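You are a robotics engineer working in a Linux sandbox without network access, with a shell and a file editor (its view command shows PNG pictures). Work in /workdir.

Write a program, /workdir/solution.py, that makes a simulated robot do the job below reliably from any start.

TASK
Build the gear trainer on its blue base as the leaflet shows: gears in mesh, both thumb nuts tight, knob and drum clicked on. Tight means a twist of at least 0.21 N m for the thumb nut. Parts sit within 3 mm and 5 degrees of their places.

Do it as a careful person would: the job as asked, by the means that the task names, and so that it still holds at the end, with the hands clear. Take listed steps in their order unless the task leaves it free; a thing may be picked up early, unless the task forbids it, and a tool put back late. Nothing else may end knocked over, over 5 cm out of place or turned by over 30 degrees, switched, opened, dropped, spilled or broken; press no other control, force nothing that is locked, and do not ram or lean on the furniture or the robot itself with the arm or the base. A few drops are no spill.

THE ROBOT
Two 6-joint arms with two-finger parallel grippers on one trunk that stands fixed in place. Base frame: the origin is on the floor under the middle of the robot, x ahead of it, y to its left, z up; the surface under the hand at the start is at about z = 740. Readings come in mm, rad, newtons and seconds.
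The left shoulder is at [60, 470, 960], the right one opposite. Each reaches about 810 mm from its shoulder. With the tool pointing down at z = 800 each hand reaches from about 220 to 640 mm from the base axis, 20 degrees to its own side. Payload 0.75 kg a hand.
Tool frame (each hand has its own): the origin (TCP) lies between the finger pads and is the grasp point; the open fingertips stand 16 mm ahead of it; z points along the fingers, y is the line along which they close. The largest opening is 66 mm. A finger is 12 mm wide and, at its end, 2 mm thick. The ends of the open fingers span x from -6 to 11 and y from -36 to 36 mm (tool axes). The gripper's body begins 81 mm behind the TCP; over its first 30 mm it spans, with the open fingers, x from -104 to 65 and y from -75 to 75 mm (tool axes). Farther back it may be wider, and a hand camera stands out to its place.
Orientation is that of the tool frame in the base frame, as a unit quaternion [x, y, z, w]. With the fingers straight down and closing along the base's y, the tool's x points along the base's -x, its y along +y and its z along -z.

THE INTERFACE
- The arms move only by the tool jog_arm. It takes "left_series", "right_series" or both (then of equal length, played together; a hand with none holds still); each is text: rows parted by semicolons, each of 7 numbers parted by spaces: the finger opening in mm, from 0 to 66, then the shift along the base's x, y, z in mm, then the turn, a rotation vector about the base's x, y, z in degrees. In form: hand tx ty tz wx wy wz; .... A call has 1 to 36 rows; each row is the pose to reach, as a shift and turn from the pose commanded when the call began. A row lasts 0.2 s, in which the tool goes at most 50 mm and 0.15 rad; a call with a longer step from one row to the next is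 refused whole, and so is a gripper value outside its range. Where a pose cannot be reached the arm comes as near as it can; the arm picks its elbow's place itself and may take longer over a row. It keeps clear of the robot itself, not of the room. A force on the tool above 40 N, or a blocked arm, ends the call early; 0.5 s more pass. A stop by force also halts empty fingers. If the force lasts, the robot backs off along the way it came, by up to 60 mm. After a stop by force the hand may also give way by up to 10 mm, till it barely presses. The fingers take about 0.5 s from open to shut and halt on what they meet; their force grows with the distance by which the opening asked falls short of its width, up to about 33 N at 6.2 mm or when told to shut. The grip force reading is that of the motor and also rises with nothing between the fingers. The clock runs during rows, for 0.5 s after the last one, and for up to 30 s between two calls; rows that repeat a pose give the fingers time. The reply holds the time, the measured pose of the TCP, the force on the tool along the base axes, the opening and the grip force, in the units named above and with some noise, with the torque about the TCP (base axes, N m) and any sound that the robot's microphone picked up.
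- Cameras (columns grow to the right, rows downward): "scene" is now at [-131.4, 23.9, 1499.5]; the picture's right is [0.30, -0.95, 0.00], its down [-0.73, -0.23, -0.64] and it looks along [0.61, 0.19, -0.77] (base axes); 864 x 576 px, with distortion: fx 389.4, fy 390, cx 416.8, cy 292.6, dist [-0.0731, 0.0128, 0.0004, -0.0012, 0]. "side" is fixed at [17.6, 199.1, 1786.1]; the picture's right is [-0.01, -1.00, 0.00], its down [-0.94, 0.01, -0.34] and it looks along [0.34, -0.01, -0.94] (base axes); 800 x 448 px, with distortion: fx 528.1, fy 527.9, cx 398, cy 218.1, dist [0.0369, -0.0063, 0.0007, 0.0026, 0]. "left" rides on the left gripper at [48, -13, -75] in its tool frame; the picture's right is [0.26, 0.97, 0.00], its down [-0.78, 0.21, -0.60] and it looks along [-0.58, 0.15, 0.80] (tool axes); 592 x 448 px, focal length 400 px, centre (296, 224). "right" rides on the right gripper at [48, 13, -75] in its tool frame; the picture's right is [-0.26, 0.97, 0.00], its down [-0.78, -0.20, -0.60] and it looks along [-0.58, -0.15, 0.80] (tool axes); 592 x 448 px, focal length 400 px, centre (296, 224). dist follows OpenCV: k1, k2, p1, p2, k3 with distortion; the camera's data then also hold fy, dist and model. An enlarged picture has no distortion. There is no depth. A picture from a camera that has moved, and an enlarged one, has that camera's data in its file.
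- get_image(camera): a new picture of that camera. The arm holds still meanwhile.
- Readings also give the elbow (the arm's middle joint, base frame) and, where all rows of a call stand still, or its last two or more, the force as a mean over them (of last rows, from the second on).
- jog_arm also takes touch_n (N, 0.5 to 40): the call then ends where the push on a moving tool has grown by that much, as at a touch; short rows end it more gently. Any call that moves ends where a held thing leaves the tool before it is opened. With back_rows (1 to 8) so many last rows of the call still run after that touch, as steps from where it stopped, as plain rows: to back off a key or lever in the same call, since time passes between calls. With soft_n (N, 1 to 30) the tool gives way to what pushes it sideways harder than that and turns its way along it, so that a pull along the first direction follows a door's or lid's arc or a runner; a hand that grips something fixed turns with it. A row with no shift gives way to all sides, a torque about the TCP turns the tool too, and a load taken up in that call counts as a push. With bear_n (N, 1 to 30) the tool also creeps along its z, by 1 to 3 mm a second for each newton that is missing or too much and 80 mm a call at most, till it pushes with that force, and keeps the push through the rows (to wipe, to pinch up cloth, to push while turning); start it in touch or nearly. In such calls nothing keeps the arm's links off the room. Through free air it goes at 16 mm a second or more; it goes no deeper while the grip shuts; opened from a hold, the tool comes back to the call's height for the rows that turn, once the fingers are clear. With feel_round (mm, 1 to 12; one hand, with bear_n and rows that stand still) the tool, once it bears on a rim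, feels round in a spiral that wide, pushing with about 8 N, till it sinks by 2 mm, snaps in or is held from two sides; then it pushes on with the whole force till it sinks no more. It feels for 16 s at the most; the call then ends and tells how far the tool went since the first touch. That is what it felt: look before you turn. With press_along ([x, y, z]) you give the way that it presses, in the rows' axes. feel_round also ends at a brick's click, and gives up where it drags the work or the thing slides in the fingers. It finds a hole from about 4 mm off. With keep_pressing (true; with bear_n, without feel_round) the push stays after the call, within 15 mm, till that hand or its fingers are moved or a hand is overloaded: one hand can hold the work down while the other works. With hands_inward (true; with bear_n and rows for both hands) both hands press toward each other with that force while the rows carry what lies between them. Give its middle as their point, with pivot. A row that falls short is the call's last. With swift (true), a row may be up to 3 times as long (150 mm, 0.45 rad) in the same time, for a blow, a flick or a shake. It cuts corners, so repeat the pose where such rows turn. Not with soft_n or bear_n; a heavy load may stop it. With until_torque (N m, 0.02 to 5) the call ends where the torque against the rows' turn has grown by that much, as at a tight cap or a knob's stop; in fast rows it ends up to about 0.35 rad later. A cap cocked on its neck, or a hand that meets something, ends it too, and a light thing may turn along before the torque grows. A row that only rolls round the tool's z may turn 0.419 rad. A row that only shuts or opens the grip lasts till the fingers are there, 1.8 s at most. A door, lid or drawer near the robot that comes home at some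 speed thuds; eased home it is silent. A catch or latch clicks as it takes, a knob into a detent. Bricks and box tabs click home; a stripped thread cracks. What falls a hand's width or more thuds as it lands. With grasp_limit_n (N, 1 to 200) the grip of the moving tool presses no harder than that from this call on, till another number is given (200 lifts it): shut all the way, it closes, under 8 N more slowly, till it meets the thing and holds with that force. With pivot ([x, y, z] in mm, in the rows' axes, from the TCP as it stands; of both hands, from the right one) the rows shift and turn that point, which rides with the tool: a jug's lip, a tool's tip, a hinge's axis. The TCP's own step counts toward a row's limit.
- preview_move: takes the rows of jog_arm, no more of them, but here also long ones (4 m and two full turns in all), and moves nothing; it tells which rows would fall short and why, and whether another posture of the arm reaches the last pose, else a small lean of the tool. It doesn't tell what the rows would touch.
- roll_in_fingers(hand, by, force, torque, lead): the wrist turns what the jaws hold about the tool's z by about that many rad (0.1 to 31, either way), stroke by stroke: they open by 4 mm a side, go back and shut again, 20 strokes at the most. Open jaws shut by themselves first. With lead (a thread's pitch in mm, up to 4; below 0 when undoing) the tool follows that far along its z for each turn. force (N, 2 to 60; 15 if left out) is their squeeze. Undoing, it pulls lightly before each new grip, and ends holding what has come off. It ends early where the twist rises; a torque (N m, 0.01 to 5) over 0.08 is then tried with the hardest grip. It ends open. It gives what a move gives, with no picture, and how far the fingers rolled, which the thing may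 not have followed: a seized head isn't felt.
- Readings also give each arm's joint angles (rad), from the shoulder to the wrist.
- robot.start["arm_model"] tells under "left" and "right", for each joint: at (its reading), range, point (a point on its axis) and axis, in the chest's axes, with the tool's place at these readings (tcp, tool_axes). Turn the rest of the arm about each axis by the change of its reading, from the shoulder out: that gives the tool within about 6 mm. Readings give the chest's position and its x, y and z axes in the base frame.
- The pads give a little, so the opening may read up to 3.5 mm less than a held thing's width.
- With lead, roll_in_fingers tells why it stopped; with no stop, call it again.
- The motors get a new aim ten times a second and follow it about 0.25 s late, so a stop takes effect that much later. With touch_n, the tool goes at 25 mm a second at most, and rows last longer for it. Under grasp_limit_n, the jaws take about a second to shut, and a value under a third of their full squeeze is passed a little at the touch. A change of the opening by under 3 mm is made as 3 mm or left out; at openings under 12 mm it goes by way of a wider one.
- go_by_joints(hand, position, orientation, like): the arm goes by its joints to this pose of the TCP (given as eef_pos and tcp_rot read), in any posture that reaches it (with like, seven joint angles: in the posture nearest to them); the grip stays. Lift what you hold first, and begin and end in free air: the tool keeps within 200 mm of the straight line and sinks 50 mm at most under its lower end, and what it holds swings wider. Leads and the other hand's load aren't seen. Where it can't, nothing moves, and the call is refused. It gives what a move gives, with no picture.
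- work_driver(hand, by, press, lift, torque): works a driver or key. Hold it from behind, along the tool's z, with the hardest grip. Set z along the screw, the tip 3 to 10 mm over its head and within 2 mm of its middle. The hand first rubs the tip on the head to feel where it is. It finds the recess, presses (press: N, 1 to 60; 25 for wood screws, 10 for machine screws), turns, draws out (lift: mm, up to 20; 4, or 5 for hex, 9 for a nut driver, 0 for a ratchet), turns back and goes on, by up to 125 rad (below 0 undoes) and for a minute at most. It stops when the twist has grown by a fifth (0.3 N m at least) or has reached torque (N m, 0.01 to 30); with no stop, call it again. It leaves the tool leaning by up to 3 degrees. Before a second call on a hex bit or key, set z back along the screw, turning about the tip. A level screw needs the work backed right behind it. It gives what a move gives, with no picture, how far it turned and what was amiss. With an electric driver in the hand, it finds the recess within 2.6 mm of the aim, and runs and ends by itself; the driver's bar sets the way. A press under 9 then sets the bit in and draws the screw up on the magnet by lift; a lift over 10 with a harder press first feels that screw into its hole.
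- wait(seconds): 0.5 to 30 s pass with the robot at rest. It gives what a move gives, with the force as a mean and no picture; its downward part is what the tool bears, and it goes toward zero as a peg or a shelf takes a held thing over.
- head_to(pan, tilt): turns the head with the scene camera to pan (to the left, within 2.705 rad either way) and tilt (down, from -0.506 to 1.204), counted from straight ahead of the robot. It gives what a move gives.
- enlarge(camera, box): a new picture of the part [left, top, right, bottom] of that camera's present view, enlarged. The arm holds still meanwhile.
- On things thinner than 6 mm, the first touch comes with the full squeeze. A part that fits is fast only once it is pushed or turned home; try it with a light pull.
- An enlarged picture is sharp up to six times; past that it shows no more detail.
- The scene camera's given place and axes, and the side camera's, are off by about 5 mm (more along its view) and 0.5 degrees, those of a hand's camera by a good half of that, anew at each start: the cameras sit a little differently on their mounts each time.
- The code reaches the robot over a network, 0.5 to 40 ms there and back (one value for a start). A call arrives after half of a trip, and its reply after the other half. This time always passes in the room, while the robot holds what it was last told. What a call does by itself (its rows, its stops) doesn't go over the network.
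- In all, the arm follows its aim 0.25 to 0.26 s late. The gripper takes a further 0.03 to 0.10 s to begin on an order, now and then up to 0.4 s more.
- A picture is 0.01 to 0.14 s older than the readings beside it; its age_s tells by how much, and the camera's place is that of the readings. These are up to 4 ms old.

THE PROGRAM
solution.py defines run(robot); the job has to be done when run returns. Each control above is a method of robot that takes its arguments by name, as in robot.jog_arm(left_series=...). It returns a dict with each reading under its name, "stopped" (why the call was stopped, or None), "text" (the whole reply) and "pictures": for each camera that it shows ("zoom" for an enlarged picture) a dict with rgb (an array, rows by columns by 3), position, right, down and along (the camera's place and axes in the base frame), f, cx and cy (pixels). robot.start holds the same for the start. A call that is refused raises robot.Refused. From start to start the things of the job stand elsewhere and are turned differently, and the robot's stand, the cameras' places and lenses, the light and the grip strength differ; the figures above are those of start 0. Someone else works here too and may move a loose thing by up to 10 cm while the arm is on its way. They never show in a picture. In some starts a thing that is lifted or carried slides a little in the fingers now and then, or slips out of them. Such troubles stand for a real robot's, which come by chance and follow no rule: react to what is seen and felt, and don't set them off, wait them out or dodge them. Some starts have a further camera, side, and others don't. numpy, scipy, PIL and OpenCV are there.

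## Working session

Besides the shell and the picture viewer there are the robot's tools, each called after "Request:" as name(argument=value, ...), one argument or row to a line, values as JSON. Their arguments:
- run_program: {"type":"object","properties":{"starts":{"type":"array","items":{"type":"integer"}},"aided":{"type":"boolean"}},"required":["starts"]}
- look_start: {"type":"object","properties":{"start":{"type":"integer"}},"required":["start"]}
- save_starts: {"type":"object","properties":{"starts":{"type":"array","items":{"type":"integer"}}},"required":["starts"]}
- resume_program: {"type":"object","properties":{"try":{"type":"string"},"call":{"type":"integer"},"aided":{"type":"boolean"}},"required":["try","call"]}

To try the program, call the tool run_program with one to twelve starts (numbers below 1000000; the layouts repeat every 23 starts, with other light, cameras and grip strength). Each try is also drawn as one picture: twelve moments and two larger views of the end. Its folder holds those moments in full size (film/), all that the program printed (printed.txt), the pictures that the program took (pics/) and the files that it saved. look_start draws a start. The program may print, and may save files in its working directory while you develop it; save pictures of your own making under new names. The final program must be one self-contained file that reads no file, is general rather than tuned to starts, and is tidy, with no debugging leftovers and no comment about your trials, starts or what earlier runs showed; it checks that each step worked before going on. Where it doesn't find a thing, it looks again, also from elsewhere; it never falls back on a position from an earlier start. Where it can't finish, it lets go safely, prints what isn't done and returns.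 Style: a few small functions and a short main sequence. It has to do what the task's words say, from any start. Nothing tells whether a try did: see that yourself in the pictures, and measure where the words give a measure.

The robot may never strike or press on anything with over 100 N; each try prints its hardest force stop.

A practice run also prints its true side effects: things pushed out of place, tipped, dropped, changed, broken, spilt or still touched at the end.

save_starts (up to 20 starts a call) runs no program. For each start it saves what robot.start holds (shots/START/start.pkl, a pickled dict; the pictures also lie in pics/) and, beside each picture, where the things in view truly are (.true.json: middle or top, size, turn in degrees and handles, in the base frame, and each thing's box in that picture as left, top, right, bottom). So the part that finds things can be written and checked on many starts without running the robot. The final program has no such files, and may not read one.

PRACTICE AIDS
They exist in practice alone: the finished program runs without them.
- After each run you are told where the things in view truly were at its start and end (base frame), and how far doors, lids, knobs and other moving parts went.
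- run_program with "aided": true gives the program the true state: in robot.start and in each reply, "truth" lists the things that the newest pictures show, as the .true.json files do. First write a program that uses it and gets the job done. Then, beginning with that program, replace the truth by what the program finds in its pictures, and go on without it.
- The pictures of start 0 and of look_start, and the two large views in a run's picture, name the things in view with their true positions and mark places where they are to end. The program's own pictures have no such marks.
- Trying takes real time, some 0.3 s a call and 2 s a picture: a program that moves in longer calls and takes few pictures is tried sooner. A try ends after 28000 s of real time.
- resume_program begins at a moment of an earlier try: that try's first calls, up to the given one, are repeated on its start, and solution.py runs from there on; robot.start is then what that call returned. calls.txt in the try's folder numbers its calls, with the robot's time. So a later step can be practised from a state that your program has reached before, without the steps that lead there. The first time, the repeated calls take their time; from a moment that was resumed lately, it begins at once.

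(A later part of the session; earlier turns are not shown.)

```bash
cd /workdir && wc -l src/*.py && cat src/a_geometry.py src/b_shapes.py src/b_things.py
```

```text
   80 src/a_geometry.py
  126 src/b_shapes.py
   76 src/b_things.py
  264 src/c_vision.py
  203 src/d_bench.py
  263 src/e_arm.py
  204 src/f_plan.py
  271 src/g_skills.py
  260 src/h_job.py
 1747 total
"""Builds the gear trainer with two soft arms, guided by model-based vision.

Lengths are in mm. Poses are 4 x 4 matrices in the robot's base frame. A part's own frame has its
origin in the middle of its underside, and z points up when the part is the right way up.
"""
from contextlib import suppress
from dataclasses import dataclass, replace
from functools import cache
from itertools import product

import cv2
import numpy as np
from numpy import radians as rad
from numpy.linalg import inv, norm
from scipy.linalg import block_diag
from scipy.spatial import ConvexHull
from scipy.spatial.transform import Rotation

# ---------------------------------------------------------------- geometry

X, Y, Z = np.eye(3)
HANDS = ("left", "right")
SIDE = {"left": -1, "right": 1}
TABLE = 740.0


def turn(vector):
    return cv2.Rodrigues(np.asarray(vector, float))[0]


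def turn_of(rotation):
    return Rotation.from_matrix(rotation[:3, :3]).as_rotvec()


def pose(rotation=None, place=(0, 0, 0)):
    result = np.eye(4)
    result[:3, 3] = place
    if rotation is not None:
        result[:3, :3] = rotation
    return result


def shift(x, y, z):
    return pose(place=(x, y, z))


def spin(axis, degrees):
    return pose(turn(axis * rad(degrees)))


def apply(frame, points):
    return np.asarray(points, float) @ frame[:3, :3].T + frame[:3, 3]


def unit(vectors):
    return vectors / np.maximum(norm(vectors, axis=-1, keepdims=True), 1e-9)


def angle(a, b):
    return np.degrees(np.arctan2(norm(np.cross(a, b)), np.dot(a, b)))


def turn_between(a, b):
    return turn(unit(np.cross(a, b)) * rad(angle(a, b)))


def nudged(frame, step, about):
    """The frame turned by step[3:] about a point and shifted by step[:3]."""
    rotation = turn(step[3:])
    return pose(rotation, about + step[:3] - rotation @ about) @ frame


def step_between(old, new, about):
    change = new @ inv(old)
    return np.r_[apply(change, about) - about, turn_of(change)]


def circle(count, phase=0.0):
    a = np.arange(count) * 2 * np.pi / count + phase
    return np.c_[np.cos(a), np.sin(a), np.zeros(count)]


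# ---------------------------------------------------------------- shapes

class Shape:
    """A kind of rigid thing as the cameras see it: edges, round rods, convex solids and colour spots."""

    def __init__(self, name, colour=None, count=1, tilts=(0,), period=0, holds=()):
        self.name, self.colour, self.count = name, colour, count
        self.tilts = tilts                    # in which it can lie, in degrees from upright
        self.period = period                  # the turn after which it looks the same; 0 if it is round
        self.holds = holds                    # where to pinch it: y, z, reach of the fingertips past z, width
        self.edges = np.zeros((0, 4, 3))      # point, tangent, normals of the two faces
        self.bevels = np.zeros(0)             # by how much each edge is chamfered
        self.rods = []                        # foot, radius, height
        self.solids, self.pieces = [], []     # face planes, and corners, of each convex piece
        self.corners = np.zeros((0, 3))
        self.deck = None                      # height of a flat top that parts can fall on
        self.spots = np.zeros((0, 2, 3))      # points that have its colour, and their normals

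    @property
    def heart(self):
        return (self.spots[:, 0] if len(self.spots) else self.corners).mean(0)

    @property
    def points(self):
        return np.r_[self.corners, self.spots[:, 0]]

    def add_edges(self, points, tangent, one, other, bevel=0.0):
        self.edges = np.concatenate([self.edges, np.stack(np.broadcast_arrays(points, tangent, one, other), 1)])
        self.bevels = np.r_[self.bevels, [bevel] * len(points)]
        return self

    def line(self, a, b, one, other, gap=2.0):
        a, b = np.asarray(a, float), np.asarray(b, float)
        count = int(norm(b - a) / gap + 0.77) or 1
        along = (np.arange(count)[:, None] + 0.5) / count
        return self.add_edges(a + along * (b - a), unit(b - a), one, other)

    def outline(self, points, normal, gap=2.0):
        for a, b in zip(points, np.roll(points, -1, 0)):
            self.line(a, b, normal, normal, gap)
        return self

    def paint(self, points, normal):
        self.spots = np.concatenate([self.spots, np.stack(np.broadcast_arrays(points, normal), 1)])
        return self

    def solid(self, points):
        points = np.asarray(points, float)
        self.solids.append(np.unique(ConvexHull(points).equations.round(5), axis=0))
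        self.pieces.append(points)
        self.corners = np.concatenate(self.pieces)
        return self

    def drum(self, radius, low, high, at=(0, 0, 0)):
        ring = circle(12) * radius + at
        return self.solid(np.r_[ring + low * Z, ring + high * Z])

    def box(self, low, high, gap=None):
        """A box; with a gap, its edges are sampled too, all but those of its underside."""
        corners = np.array(list(product(*zip(low, high))), float)
        middle = corners.mean(0)
        for a, b in product(corners, repeat=2) if gap else ():
            if np.count_nonzero(b - a) == 1 and (b - a).sum() > 0 and b[2] > low[2]:
                faces = np.diag(np.sign(a - middle))[a == b]
                self.line(a, b, *faces, gap)
        return self.solid(corners)

    def rings(self, profile, at=(0, 0, 0)):
        """The corner circles of a turned profile that runs anticlockwise in (radius, height, chamfer)."""
        profile = np.array(profile, float)
        normals = unit(np.diff(profile[:, :2], axis=0) @ [[0, -1], [1, 0]])
        for (radius, height, bevel), one, other in zip(profile[1:-1], normals, normals[1:]):
            out = circle(int(radius * 2.5 + 12.1))
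            if one[0] * other[1] < one[1] * other[0]:       # a hollow corner shows with its wall
                one = other = max(one, other, key=lambda n: abs(n[0]))
            self.add_edges(out * radius + height * Z + at, np.cross(Z, out),
                           out * one[0] + one[1] * Z, out * other[0] + other[1] * Z, bevel)
        return self

    def turned(self, profile, at=(0, 0, 0), painted=True):
        for (r0, z0, _), (r1, z1, _) in zip(profile, profile[1:]):
            if r0 == r1 and z1 > z0:
                self.rods.append((np.add(at, z0 * Z), r0, z1 - z0))
                self.drum(r0, z0, z1, at)
                for height in np.linspace(z0, z1, int((z1 - z0) / 6) + 3)[1:-1] if painted else ():
                    self.paint(circle(10) * r0 + height * Z + at, circle(10))
            elif z0 == z1 and abs(r0 - r1) > 3 and painted:
                self.paint(circle(20) * (r0 + r1) / 2 + z0 * Z + at, Z * np.sign(r0 - r1))
        return self.rings(profile, at)

    def hole(self, at, radius, bevel):
        return self.rings([(radius + 9, 0, 0), (radius, 0, bevel), (radius, -9, 0)], at)

    def gear(self, teeth, low, high):
        pitch = 1.5 * teeth
        tooth = np.array([(-4.2, -2.3), (0, -2.3), (2.45, -1), (2.45, 1), (0, 2.3), (-4.2, 2.3)]) + (pitch, 0)
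        rim = np.concatenate([out * tooth[:, :1] + np.cross(Z, out) * tooth[:, 1:] for out in circle(teeth)])
        for height, normal in ((low, -Z), (high, Z)):
            self.outline(rim + height * Z, normal, 4.0)
            self.paint(circle(teeth) * (pitch - 5) + height * Z, normal)
        self.paint(circle(teeth) * (pitch + 2) + (low + high) / 2 * Z, circle(teeth))
        return self.drum(pitch + 2, low, high)


@dataclass(eq=False)
class Thing:
    shape: Shape
    frame: np.ndarray
    loose: bool = False

    @property
    def heart(self):
        return apply(self.frame, self.shape.heart)

    @property
    def tilt(self):
        return angle(self.frame[:3, 2], Z)

    @property
    def overhangs(self):
        """Whether it is a gear that lies so that its wheel leans over the end by which it is pinched."""
        return self.shape in GEARS and self.tilt > 110


# ---------------------------------------------------------------- the kit

PITCH, STUD = 48.0, 104.0       # from the middle of the base to the outer shafts and to the studs
PLATE = 18.0                    # the height of the base


def bolted_block(shape, x, y, z):
    shape.deck = z
    shape.box((-x, -y, 0), (x, y, z), 3.0).box((-12, y, 0), (12, y + 22, 5), 3.0)
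    return shape.box((-12, -y - 22, 0), (12, -y, 5), 3.0)


def base_shape():
    shape = bolted_block(Shape("base", "blue"), 45, 125, PLATE)
    for y in (-PITCH, 0, PITCH):
        mark = np.array([(-4.15, -9.15, 0), (4.15, -9.15, 0), (4.15, 9.15, 0), (-4.15, 9.15, 0)])
        shape.hole((0, y, PLATE), 9.15, 0).outline(mark + (-37.8, y, PLATE), Z, 1.0)
    for y in (-STUD, STUD):
        shape.turned([(4, PLATE, 0), (4, 85.3, 0.9), (0, 85.3, 0)], (0, y, 0), painted=False)
    return shape.paint(list(product((-22, 22), range(-120, 121, 20), [PLATE])), Z)


def rack_shape():
    shape = bolted_block(Shape("rack"), 70, 60, 22)
    for x, y in RACK_HOLES:
        shape.hole((x, y, 22), 6.5, 0)
    return shape


def leaflet_shape():
    face = np.array([(0, -211, 1), (0, 211, 1), (152, 211, 262), (152, -211, 262)], float)
    return Shape("leaflet").outline(face, unit(Z - 1.7 * X), 4.0).solid(np.r_[face, face[:2] + 304 * X])


def bridge_shape():
    holds = [(y, 5, 3, 36) for y in (0, -24, 24, -76, 76)]
    shape = Shape("bridge", "grey", period=180, holds=holds).box((-18, -120, 0), (18, 120, 10), 3.0)
    for y, radius in ((-STUD, 4.45), (-PITCH, 9.3), (0, 9.3), (PITCH, 9.3), (STUD, 4.45)):
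        shape.hole((0, y, 10), radius, 0.65)
    return shape.paint(list(product((-13, 13), range(-110, 111, 20), [10])), Z)


def shaft_shape(name, colour, length, tilts, period):
    holds = [(0, length - 11, 8, 12)] + [(0, 42, 7, 20)] * (colour == "red")
    profile = [(0, 0, 0), (6, 0, 1.1), (6, 16, 0), (10, 16, 0.8), (10, 50.4, 0.8), (6, 50.4, 0), (6, length, 1.1),
               (0, length, 0)]
    return Shape(name, colour, 1, tilts, period, holds).turned(profile, painted=False)


def flanged_shape(name, colour, count, bore, step, flange, height, bevel, tilts):
    profile = [(bore, 5, 0), (bore, 0, 1.1), (9, 0, 0.85), (9, step, 0), (flange, step, bevel), (flange, height, bevel),
               (bore, height, 1.1), (bore, height - 5, 0)]
    holds = [(0, (step + height) / 2, 2.7 if step > 5 else 5.5, 2 * flange)]
    return Shape(name, colour, count, tilts, 0, holds).turned(profile)


def cap_shape(name, colour, radius):
    profile = [(6, 5, 0), (6, 0, 1), (radius, 0, 0.65), (radius, 14, 0.4), (radius - 0.4, 14, 0),
               (radius - 0.4, 16.3, 0.7), (0, 16.3, 0)]
    return Shape(name, colour, 1, (0, 180, 90), 0, [(0, 9, 5.5, 2 * radius)]).turned(profile)


RACK_HOLES = ((45, 0), (-45, 38), (-45, -38))
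BASE, RACK, LEAFLET, BRIDGE = base_shape(), rack_shape(), leaflet_shape(), bridge_shape()
BUSH = flanged_shape("bush", "brass", 6, 6.2, 9, 13, 17, 0.75, (0, 180, 66, 90))
NUT = flanged_shape("thumb nut", "grey", 2, 4.5, 5, 13.5, 14, 0.3, (0, 180, 90))
WHITE = shaft_shape("white gear", "grey", 72, (0, 36, 126), 90).gear(20, 19, 28.6).gear(12, 34, 43.8)
RED = shaft_shape("red gear", "red", 85, (0, 104, 76), 30).gear(12, 19, 28.6)
GREEN = shaft_shape("green gear", "green", 85, (0, 52, 124), 18).gear(20, 34, 43.8)
PILLAR = Shape("pillar", "black", 2, (0, 90), 0, [(0, 33, 8, 20)]).turned(
    [(4.4, 5, 0), (4.4, 0, 1.5), (10, 0, 0.45), (10, 43, 0.45), (4.4, 43, 1.5), (4.4, 38, 0)])
KNOB, DRUM = cap_shape("knob", "red", 20.7), cap_shape("drum", "green", 15.7)
GEARS = (WHITE, RED, GREEN)
PARTS = (BUSH, *GEARS, PILLAR, BRIDGE, NUT, KNOB, DRUM)
```

```bash
cd /workdir && cat src/c_vision.py src/d_bench.py
```

```text
# ---------------------------------------------------------------- seeing

def ramp(values, low, high):
    return np.clip((values - low) / (high - low), 0, 1)


class View:
    """A picture with its camera's pose, and the maps that shapes are matched against."""

    def __init__(self, picture, frame, table_colour=None):
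        self.rgb, self.frame, self.table_colour = picture["rgb"].astype(np.float32), frame, table_colour
        if table_colour is None:
            some = self.rgb[::4, ::4].reshape(-1, 3)
            self.table_colour = np.median(some[some.sum(1) >= np.percentile(some.sum(1), 75)], axis=0) + 6
        self.f, self.centre = picture["f"], np.array([picture["cx"], picture["cy"]])
        self.size = np.array(self.rgb.shape[1::-1])
        self.tone = cv2.GaussianBlur(np.sqrt(self.rgb + 8) * 16, (0, 0), 0.7)
        self.maps = {}

    @property
    def eye(self):
        return self.frame[:3, 3]

    def pixels(self, points):
        seen = (points - self.eye) @ self.frame[:3, :3]
        return seen[..., :2] / np.maximum(seen[..., 2:], 1) * self.f + self.centre

    def at_height(self, pixels, height):
        flat = (np.asarray(pixels, float) - self.centre) / self.f
        rays = np.concatenate([flat, np.ones_like(flat[..., :1])], -1) @ self.frame[:3, :3].T
        return self.eye + rays * (height - self.eye[2]) / np.minimum(rays[..., 2:], -0.01)

    def inside(self, pixels, border=3):
        return ((pixels > border) & (pixels < self.size - 1 - border)).all(-1)

    def scale(self, point):
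        """Pixels to the millimetre at a point."""
        return self.f / max((point - self.eye) @ self.frame[:3, 2], 20)

    def directions(self, blur):
        """Edge directions as doubled-angle vectors: of length 1 on an edge, 0 on a plain surface."""
        if blur not in self.maps:
            tone = cv2.GaussianBlur(self.tone, (0, 0), max(blur * 0.6, 0.5))
            gx, gy = (cv2.Sobel(tone, -1, *order) / 8 for order in ((1, 0), (0, 1)))
            xx, yy, xy = (gx * gx).sum(2), (gy * gy).sum(2), (gx * gy).sum(2)
            doubled = np.dstack([xx - yy, 2 * xy]) / (xx + yy + 9 / max(blur, 1))[..., None]
            self.maps[blur] = cv2.GaussianBlur(doubled, (0, 0), max(blur * 0.6, 0.3))
        return self.maps[blur]

    def colour(self, name):
        """How much each pixel has the named colour, judged against the colour of the table."""
        if name not in self.maps:
            tint = np.log((cv2.GaussianBlur(self.rgb, (0, 0), 1.2) + 6) / np.float32(self.table_colour))
            r, g, b = tint.transpose(2, 0, 1)
            bare = np.float32((abs(b - r) < 0.09) & (abs(r - g) < 0.06) & (abs(r) < 0.4))
            cool = b - r - cv2.blur(bare * (b - r), (151, 151)) / (cv2.blur(bare, (151, 151)) + 0.02)
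            self.maps.update({
                "blue": ramp(b - r, 0.45, 0.65) * ramp(b - g, 0.1, 0.2),
                "brass": ramp(g - b, 0.15, 0.35) * ramp(r - g, -0.1, 0) * ramp(r - g, 0.45, 0.3),
                "red": ramp(r - g, 0.35, 0.6),
                "green": ramp(g - r, 0.25, 0.5) * ramp(g - b, 0, 0.12),
                "black": ramp(np.maximum(r, b), -0.75, -1.05) * ramp(g, -0.75, -1.05),
                "grey": ramp(cool, 0.025, 0.08) * ramp(cool, 0.55, 0.4) * ramp(r, -1.1, -0.75),
            })
        return self.maps[name]


def camera_frame(picture):
    axes = Rotation.from_matrix(np.c_[picture["right"], picture["down"], picture["along"]])
    return pose(axes.as_matrix(), picture["position"])


def sample(image, pixels):
    pixels = np.asarray(pixels, np.float32)
    grid = pixels.reshape(len(pixels), -1, 2)
    values = cv2.remap(image, grid[..., 0], grid[..., 1], cv2.INTER_LINEAR, borderMode=cv2.BORDER_REPLICATE)
    return values.reshape(pixels.shape[:-1] + image.shape[2:])


def pierce(planes, starts, rays):
    """Where rays enter and leave a convex solid, in ray lengths. They miss it if they leave first."""
    slope = rays @ planes[:, :3].T
    meets = -(planes[:, 3] + starts @ planes[:, :3].T) / np.where(abs(slope) < 1e-9, 1e-9, slope)
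    return np.where(slope <= -1e-9, meets, 0).max(-1), np.where(slope > -1e-9, meets, np.inf).min(-1)


def hidden(eye, points, things, margin=0.0):
    """Which of the points the things hide from the eye."""
    result = np.zeros(len(points), bool)
    for thing in things:
        back = inv(thing.frame)
        start = apply(back, eye)
        rays = apply(back, points) - start
        for planes in thing.shape.solids:
            enters, leaves = pierce(planes - (0, 0, 0, margin), start, rays)
            result |= (enters < leaves) & (enters < 1 - (2.5 + margin) / norm(rays, axis=1))
    return result


def showing(view, thing, samples, blockers):
    """Those of a thing's samples (each begins with a point in the thing's frame) that a view shows."""
    samples = samples[view.inside(view.pixels(apply(thing.frame, samples[:, 0])))]
    points = apply(thing.frame, samples[:, 0])
    return samples[~(hidden(view.eye, points, [thing]) | hidden(view.eye, points, blockers, 0.7))]


def outline_of(shape, eye):
    """The points and tangents of a shape's edges and sides, and whether they face the eye."""
    points, tangents, one, other = shape.edges.transpose(1, 0, 2)
    facing = np.einsum("nij,nj->ni", shape.edges[:, 2:], unit(eye - points))
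    upper = (facing[:, 0] > facing[:, 1]) == (facing.sum(1) > 0)        # which side of a chamfer is the outline
    share = np.where(facing.min(1) > 0, abs(one[:, 2]), upper)[:, None]
    pieces = [np.stack([points - shape.bevels[:, None] * (share * one + (1 - share) * other), tangents], 1)]
    shown = [facing.max(1) > 0.08]
    for (foot, radius, height), sign in product(shape.rods, (-1, 1)):
        towards = (eye - foot) * (1, 1, 0)
        cos = radius / max(norm(towards), radius)
        out = unit(towards) * cos + sign * np.cross(Z, unit(towards)) * np.sqrt(1 - cos * cos)
        count = int(height * min(norm(towards) / norm(eye - foot), 0.67) + 0.1)         # few if seen end on
        heights = np.linspace(1.3, height - 1.3, count)[:, None] * Z
        pieces.append(np.stack(np.broadcast_arrays(foot + out * radius + heights, Z), 1))
        shown.append(np.full(len(heights), cos < 0.8))
    return np.concatenate(pieces), np.concatenate(shown)


def contour(view, thing, blockers):
    """The points and tangents of the edges that a thing shows, in its own frame."""
    edges, shown = outline_of(thing.shape, apply(inv(thing.frame), view.eye))
    return showing(view, thing, edges[shown], blockers)


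def colour_pixels(view, thing, blockers):
    """The pixels at which a thing should show its colour."""
    spots, eye = thing.shape.spots, apply(inv(thing.frame), view.eye)
    spots = spots[(spots[:, 1] * unit(eye - spots[:, 0])).sum(1) > 0.25]
    return view.pixels(apply(thing.frame, showing(view, thing, spots, blockers)[:, 0]))


def project_edges(view, edges, frame):
    """Each edge sample's point, its pixel and the edge's normal in the picture."""
    points = apply(frame, edges[:, 0])
    pixels = view.pixels(points)
    along = unit(view.pixels(apply(frame, edges[:, 0] + 0.1 * edges[:, 1])) - pixels)
    return points, pixels, along @ [[0, 1], [-1, 0]]


def nearest_edges(view, pixels, normals, reach):
    """How far along each normal the picture's best edge lies, and how clear that edge is."""
    offsets = np.arange(-int(2 * reach) - 3, int(2 * reach) + 4)
    lines = pixels[:, None] + offsets[:, None] * normals[:, None]
    along = normals[:, None] @ [[0, 1], [-1, 0]]
    one, middle, other = (sample(view.tone, lines + k * along) for k in (-1, 0, 1))
    mean = (one + middle + other) / 3
    slope = norm(mean[:, 2:] - mean[:, :-2], axis=2) / 2
    aslant = norm(other - one, axis=2)[:, 2:-2] / 2
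    before, here, after = slope[:, :-2], slope[:, 1:-1], slope[:, 2:]
    peaks = (here > before) & (here >= after) & (here > 1.5 * aslant)
    clear = peaks * here ** 2 / (here ** 2 + 16)
    places = offsets[2:-2] + np.clip((before - after) / np.minimum(2 * (before + after - 2 * here), -1e-6), -1, 1)
    best = (clear * here ** 0.3 * np.exp(-(places / reach) ** 2 / 2)).argmax(1)
    rows = np.arange(len(pixels))
    return places[rows, best], clear[rows, best]


def spread(sigmas, axes=np.eye(3)):
    """The covariance of a pose that is known to sigmas (mm and degrees) along the given axes."""
    both = np.kron(np.eye(2), axes[:3, :3])
    return both @ np.diag(np.r_[sigmas[:3], rad(sigmas[3:])] ** 2) @ both.T


@dataclass
class Match:
    thing: Thing
    score: float            # 1 if all edges are where the shape has them
    doubt: np.ndarray = None


def slide(view, thing, span, blockers=()):
    """Slides a thing's outline and colour over the picture, by up to span mm, to where they fit best."""
    edges, spots = contour(view, thing, blockers), colour_pixels(view, thing, blockers)
    if len(edges) < 12:
        return Match(thing, -1.0)
    edges = edges[np.linspace(0, len(edges) - 1, min(len(edges), 160)).astype(int)]
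    points, pixels, normals = project_edges(view, edges, thing.frame)
    scale = view.scale(points.mean(0))
    blur = 2 if span * scale < 30 else 3
    line = np.linspace(-span, span, 2 * int(np.ceil(span * scale / blur)) + 1)
    shifts = np.stack(np.meshgrid(line, line), -1).reshape(-1, 2)
    doubled = np.c_[normals[:, 0] ** 2 - normals[:, 1] ** 2, 2 * normals.prod(1)].astype(np.float32)
    scores = np.einsum("nsk,nk->s", sample(view.directions(blur), pixels[:, None] + shifts * scale), doubled)
    scores /= len(edges) + 10
    if len(spots) > 3:
        scores *= 0.3 + 0.7 * sample(view.colour(thing.shape.colour), spots[:, None] + shifts * scale).mean(0)
    frame = shift(*view.frame[:3, :2] @ shifts[scores.argmax()]) @ thing.frame
    return Match(replace(thing, frame=frame), scores.max())


def fit(views, thing, doubt, blockers=(), prior=None, reaches=(5, 3, 2, 1.5, 1.2)):
    """Refines a thing's pose by the edges in the views. doubt is the prior's covariance, about its heart."""
    prior = prior or thing
    about, spring = prior.heart, inv(doubt)
    for k, reach in enumerate(np.repeat(reaches, 2)):
        if k % 4 == 0:
            shown = [(view, edges) for view in views if len(edges := contour(view, thing, blockers)) > 8]
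        if not shown:
            return Match(thing, 0.0, doubt)
        slopes, errors, clears = [], [], []
        for view, edges in shown:
            points, pixels, normals = project_edges(view, edges, thing.frame)
            error, clear = nearest_edges(view, pixels, normals, reach)
            depth = (points - view.eye) @ view.frame[:3, 2:3]
            push = np.c_[normals * view.f, -((pixels - view.centre) * normals).sum(1)] @ view.frame[:3, :3].T / depth
            slopes.append(np.c_[push, np.cross(points - about, push)])
            errors.append(error)
            clears.append(clear)
        slope, error, clear = map(np.concatenate, (slopes, errors, clears))
        step, pull = np.zeros(6), spring @ step_between(thing.frame, prior.frame, about)
        for width in (reach, reach * 0.6, reach * 0.5):
            weighted = slope.T * clear / (1 + ((error - slope @ step) / width) ** 2) ** 2 / (4 * reach)
            step = np.linalg.solve(weighted @ slope + spring, weighted @ error + pull)
        thing = replace(thing, frame=nudged(thing.frame, step, about))
    score = np.sum(clear * np.exp(-((error - slope @ step) / 1.5) ** 2)) / (len(error) + 10)
    return Match(thing, score, inv(weighted @ slope + spring))


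def with_colour(view, match, blockers):
    """The match, with a lower score as far as the thing's colour is missing."""
    pixels = colour_pixels(view, match.thing, blockers)
    share = sample(view.colour(match.thing.shape.colour), pixels).mean() if len(pixels) > 3 else 0
    return replace(match, score=match.score * ramp(share, 0.1, 0.55))


def ranked(matches):
    return sorted(matches, key=lambda match: -match.score)


def best(matches):
    return ranked(matches)[0]


def scattered(view, thing, doubt, count=40):
    """Guesses at a doubtful pose that differ in their turn and in their distance from the eye."""
    steps, ray = np.random.default_rng(0).multivariate_normal(np.zeros(6), 1.5 * doubt, count), unit(thing.heart - view.eye)
    return [thing] + [replace(thing, frame=nudged(thing.frame, np.r_[ray * (ray @ step[:3]), step[3:]], thing.heart))
                      for step in steps]


def lookalikes(thing):
    """A thing, and the poses that are easily taken for its own: a gear a little turned, the bridge one hole on."""
    changes = [np.eye(4)]
    if thing.shape is BRIDGE:
        changes += [shift(0, y, 0) for y in (-PITCH, PITCH)]
    elif thing.shape in GEARS:
        changes += [spin(Z, degrees) for degrees in range(3, thing.shape.period, 3)]
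    return [replace(thing, frame=thing.frame @ change) for change in changes]


def likeliest(view, guesses, span, blockers, favour=1.0):
    """The guess that can be slid to the best fit. The first one's score is multiplied by favour."""
    scores = np.array([slide(view, guess, span, blockers).score for guess in guesses])
    scores[0] *= favour
    return guesses[scores.argmax()]


# ---------------------------------------------------------------- the bench

class Failed(Exception):
    """A step didn't work."""


def top_at(things, points):
    """The height of the highest thing over each of the points, or of the table."""
    heights = np.full(points.shape[:-1], TABLE)
    for thing in things:
        back = inv(thing.frame)
        for planes in thing.shape.solids:
            enters, leaves = pierce(planes, apply(back, points * (1, 1, 0) + 2000 * Z), -back[:3, 2])
            heights = np.where(enters < leaves, np.maximum(heights, 2000 - enters), heights)
    return heights


def lying(shape, tilt, heading, place):
    """A thing at rest on a level surface, with its heart over the given place on that surface."""
    frame = spin(Z, heading) @ spin(X, tilt)
    x, y, _ = apply(frame, shape.heart)
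    return Thing(shape, shift(*place - np.array([x, y, apply(frame, shape.corners)[:, 2].min()])) @ frame, True)


def on_ray(view, thing, pixel):
    """The thing shifted level, so that its heart shows at the pixel."""
    return replace(thing, frame=shift(*view.at_height(pixel, thing.heart[2]) - thing.heart) @ thing.frame)


def settle(view, match, blockers, floor=None):
    """Makes a rough match exact: finds a gear's teeth, then fits the pose near to how it lies."""
    height = match.thing.heart[2] if floor is None else floor
    thing = on_ray(view, replace(match.thing, frame=shift(0, 0, height - match.thing.heart[2]) @ match.thing.frame),
                   view.pixels(match.thing.heart))
    level = thing.tilt < 1 or thing.tilt > 179
    doubt = spread([6, 6, 1, 1, 1, 8] if level else [6, 6, 3, 8, 8, 10])
    if thing.shape in GEARS:
        thing = fit([view], thing, doubt, blockers, reaches=(6, 4)).thing if not level else thing
        return fit([view], best(slide(view, turned, 2.5, blockers) for turned in lookalikes(thing)).thing, doubt, blockers)
    return best(fit([view], guess, doubt, blockers) for guess in lookalikes(thing))


def overlaps(thing, others):
    """Whether a thing would stand inside one of the others."""
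    points = apply(thing.frame, (thing.shape.spots[:, 0] + thing.shape.heart) / 2)
    return any(norm(thing.heart - other.heart) < 15 or any(
        (np.c_[apply(inv(other.frame), points), np.ones(len(points))] @ planes.T < -1).all(1).any()
        for planes in other.shape.solids) for other in others)


def disc(width):
    return cv2.getStructuringElement(cv2.MORPH_ELLIPSE, [int(width) | 1] * 2)


def outlines(mask):
    return cv2.findContours(mask, cv2.RETR_EXTERNAL, cv2.CHAIN_APPROX_NONE)[0]


def blobs(view, colour, known=()):
    """The middle, long axis and length (pixels) of each patch of a colour that isn't on a known thing."""
    scale = view.scale(view.at_height(view.size / 2, TABLE))
    mask = (view.colour(colour) > 0.4).astype(np.uint8)
    for thing in known:
        for piece in thing.shape.pieces:
            hull = cv2.convexHull(np.clip(view.pixels(apply(thing.frame, piece)), -9999, 9999).astype(np.int32))
            cv2.polylines(cv2.fillConvexPoly(mask, hull, 0), [hull], True, 0, int(2 * scale) + 1)
    mask = cv2.morphologyEx(cv2.morphologyEx(mask, cv2.MORPH_OPEN, disc(2.5 * scale)), cv2.MORPH_CLOSE, disc(3 * scale))
    mask = cv2.drawContours(mask, outlines(mask), -1, 1, -1)
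    for outline in outlines(cv2.morphologyEx(mask, cv2.MORPH_OPEN, disc((13 if colour == "grey" else 7) * scale))):
        middle, sides, degrees = cv2.minAreaRect(outline)
        degrees += 90 * (sides[1] > sides[0])
        yield np.array(middle), np.array([np.cos(rad(degrees)), np.sin(rad(degrees))]), max(sides)


def recognise(view, shape, blob, floor, blockers):
    """How well, and in which pose, a shape that rests at the floor's height explains a patch of colour."""
    pixel, axis, length = blob
    ends = view.at_height([pixel, pixel + axis], floor)
    across = np.degrees(np.arctan2(*(ends[1] - ends[0])[1::-1])) + 90
    length, size = length / view.scale(ends[0]), np.ptp(shape.spots[:, 0], axis=0).max()
    span = 35 if shape is BRIDGE else max(12, (length - size) / 2)
    found = Match(None, 0.0)
    for tilt in shape.tilts if 0.45 * size < length < size + 75 else ():
        headings = (across + np.arange(-6, 7, 2) if shape is BRIDGE else range(0, 360, 15) if tilt % 180
                    else range(0, 18, 6) if shape.period else [0])
        guesses = [on_ray(view, lying(shape, tilt, heading, floor * Z), pixel) for heading in headings]
        rough = ranked(slide(view, guess, span, blockers) for guess in guesses)
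        match = best(with_colour(view, settle(view, match, blockers, guesses[0].heart[2]), blockers)
                     for match in rough[:2])
        found = best([found, replace(match, score=match.score * (0.9 if tilt and shape not in GEARS else 1))])
        if found.score > 0.6 and tilt:
            break
    return found


class Bench:
    """What is known about the things on the table, in the frame that the scene camera gives."""

    def __init__(self, robot, arms):
        self.robot, self.arms, self.things = robot, arms, []
        self.ghosts = []            # things that a close look didn't bear out
        self.correction = np.eye(4)
        self.whole = self.table_colour = self.base = self.rack = None

    def find_fixtures(self):
        """Finds the base, turning the head if need be, and then the rack and the leaflet beside it."""
        for pan in (0.0, 0.5, -0.5, None):
            self.whole = self.robot.get_image(camera="scene")["pictures"]["scene"]
            self.table_colour = np.percentile(self.whole["rgb"][200:330, 330:530], 65, axis=(0, 1))
            if self.find_base():
                break
            if pan is None:
                raise Failed("the blue base isn't to be seen")
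            self.robot.head_to(pan=pan, tilt=0.85)
        self.rack = self.find_fixture(RACK, (46, 285), (60, 60, 20), 40)
        self.find_fixture(LEAFLET, (215, 30), (150, 330, 300), 110)

    def zoom(self, middle, half):
        """An enlarged scene picture that holds a box standing on the table."""
        corners = np.array(list(product((-1, 1), (-1, 1), (0, 1)))) * half + (*middle[:2], TABLE)
        view = View(self.whole, self.correction @ camera_frame(self.whole))
        flat = (view.pixels(corners) - view.centre) / view.f
        bend = self.whole.get("dist", [0])[0] * np.minimum((flat ** 2).sum(1, keepdims=True), 1.5)
        pixels = np.clip(flat * (1 + bend) * view.f + view.centre, 0, view.size).astype(int)
        picture = self.robot.enlarge(camera="scene", box=[*pixels.min(0).tolist(), *pixels.max(0).tolist()])
        picture = picture["pictures"]["zoom"]
        return View(picture, self.correction @ camera_frame(picture), self.table_colour)

    def bare_table(self, view):
        """The colour of the table round the base."""
        points = apply(self.base.frame, [(x, y, 0) for x in range(-120, 121, 15) for y in range(-180, 181, 15)])
        points = points[view.inside(view.pixels(points)) & ~hidden(view.eye, points, self.things, 8)]
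        return np.median(sample(view.rgb, view.pixels(points)[None])[0], axis=0) + 6

    def find_base(self):
        """Finds the base, and corrects the scene camera's pose by the base's size and levelness."""
        whole = View(self.whole, camera_frame(self.whole), self.table_colour)
        places = [whole.at_height(pixel, TABLE + PLATE) for pixel, _, length in blobs(whole, "blue") if length > 50]
        for place in sorted(places, key=lambda place: norm(place - (450, 0, TABLE)))[:4]:
            view = self.zoom(place, (70, 170, 90))
            rough = best(slide(view, lying(BASE, 0, heading, place - PLATE * Z), 25) for heading in range(-30, 31, 2))
            match = fit([view], rough.thing, spread([20, 20, 20, 0.5, 0.5, 5]), reaches=(8, 5, 3, 2, 1.5, 1.2))
            if match.score > 0.4:
                seen = match.thing.frame
                level = pose(turn_between(seen[:3, 2], Z) @ seen[:3, :3], view.at_height(view.pixels(seen[:3, 3]), TABLE))
                self.correction = level @ inv(seen)
                self.base, view.frame = Thing(BASE, level), self.correction @ view.frame
                self.things.append(self.base)
                self.table_colour = self.bare_table(view)
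                break
        return self.base

    def find_fixture(self, shape, near, half, span):
        place = apply(self.base.frame, (*near, 0))
        view = self.zoom(place + (half[0] - 60) * X, np.add(half, (40, 40, 0)))
        guesses = [Thing(shape, self.base.frame @ shift(*near, 0) @ spin(Z, heading)) for heading in range(-12, 13, 2)]
        rough = best(slide(view, guess, span, [self.base]) for guess in guesses)
        match = settle(view, rough, [self.base], guesses[0].heart[2])
        self.things.append(match.thing)
        return match.thing

    def loose(self, shape=None):
        return [thing for thing in self.things if thing.loose and shape in (None, thing.shape)]

    def missing(self, shape):
        return shape.count - sum(thing.shape is shape for thing in self.things)

    def survey(self):
        """Looks for the missing parts in the scene camera's pictures."""
        y = self.base.frame[1, 3]
        self.search([self.zoom((x, y + aside), (140, 165, 70)) for x in (340, 610) for aside in (-310, 0, 310)])

    def search(self, views, blockers=()):
        """Adds the missing parts that the views show."""
        for sure, colour in product((True, False), ("brass", "red", "green", "black", "grey")):
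            known = [thing for thing in self.things if thing.shape.deck is None or (thing.shape, colour) == (RACK, "grey")]
            wanted = any(shape.colour == colour and self.missing(shape) for shape in PARTS)
            patches = [(view, blob) for view in views if wanted for blob in blobs(view, colour, [*known, *blockers])]
            matches = []
            for view, blob in sorted(patches, key=lambda patch: abs(patch[1][0] / patch[0].size - 0.5).max()):
                matches += self.explain(view, blob, colour, [*self.things, *blockers])
                self.accept(matches, 0.55)
            self.accept(matches, 0.55 if sure else 0.3)

    def explain(self, view, blob, colour, blockers):
        """The matches of the missing parts with a patch of colour."""
        place = view.at_height(blob[0], TABLE)
        covers = [thing for thing in self.things if hidden(view.eye, place[None], [thing], 1)[0]]
        if (not 215 < place[0] < 800 or abs(place[1] - self.base.frame[1, 3]) > 500
                or any(thing.shape.colour == colour for thing in covers)):
            return []
        floors = [TABLE] + [TABLE + thing.shape.deck for thing in covers if thing.shape.deck]
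        return [recognise(view, shape, blob, floor, blockers) for floor in floors
                for shape in PARTS if shape.colour == colour and self.missing(shape)]

    def accept(self, matches, least):
        for match in ranked(matches):
            if (match.score > least and self.missing(match.thing.shape)
                    and not overlaps(match.thing, self.things + self.ghosts * int(least < 0.5))):
                self.things.append(match.thing)
                match.thing.score = match.score  #dev
```

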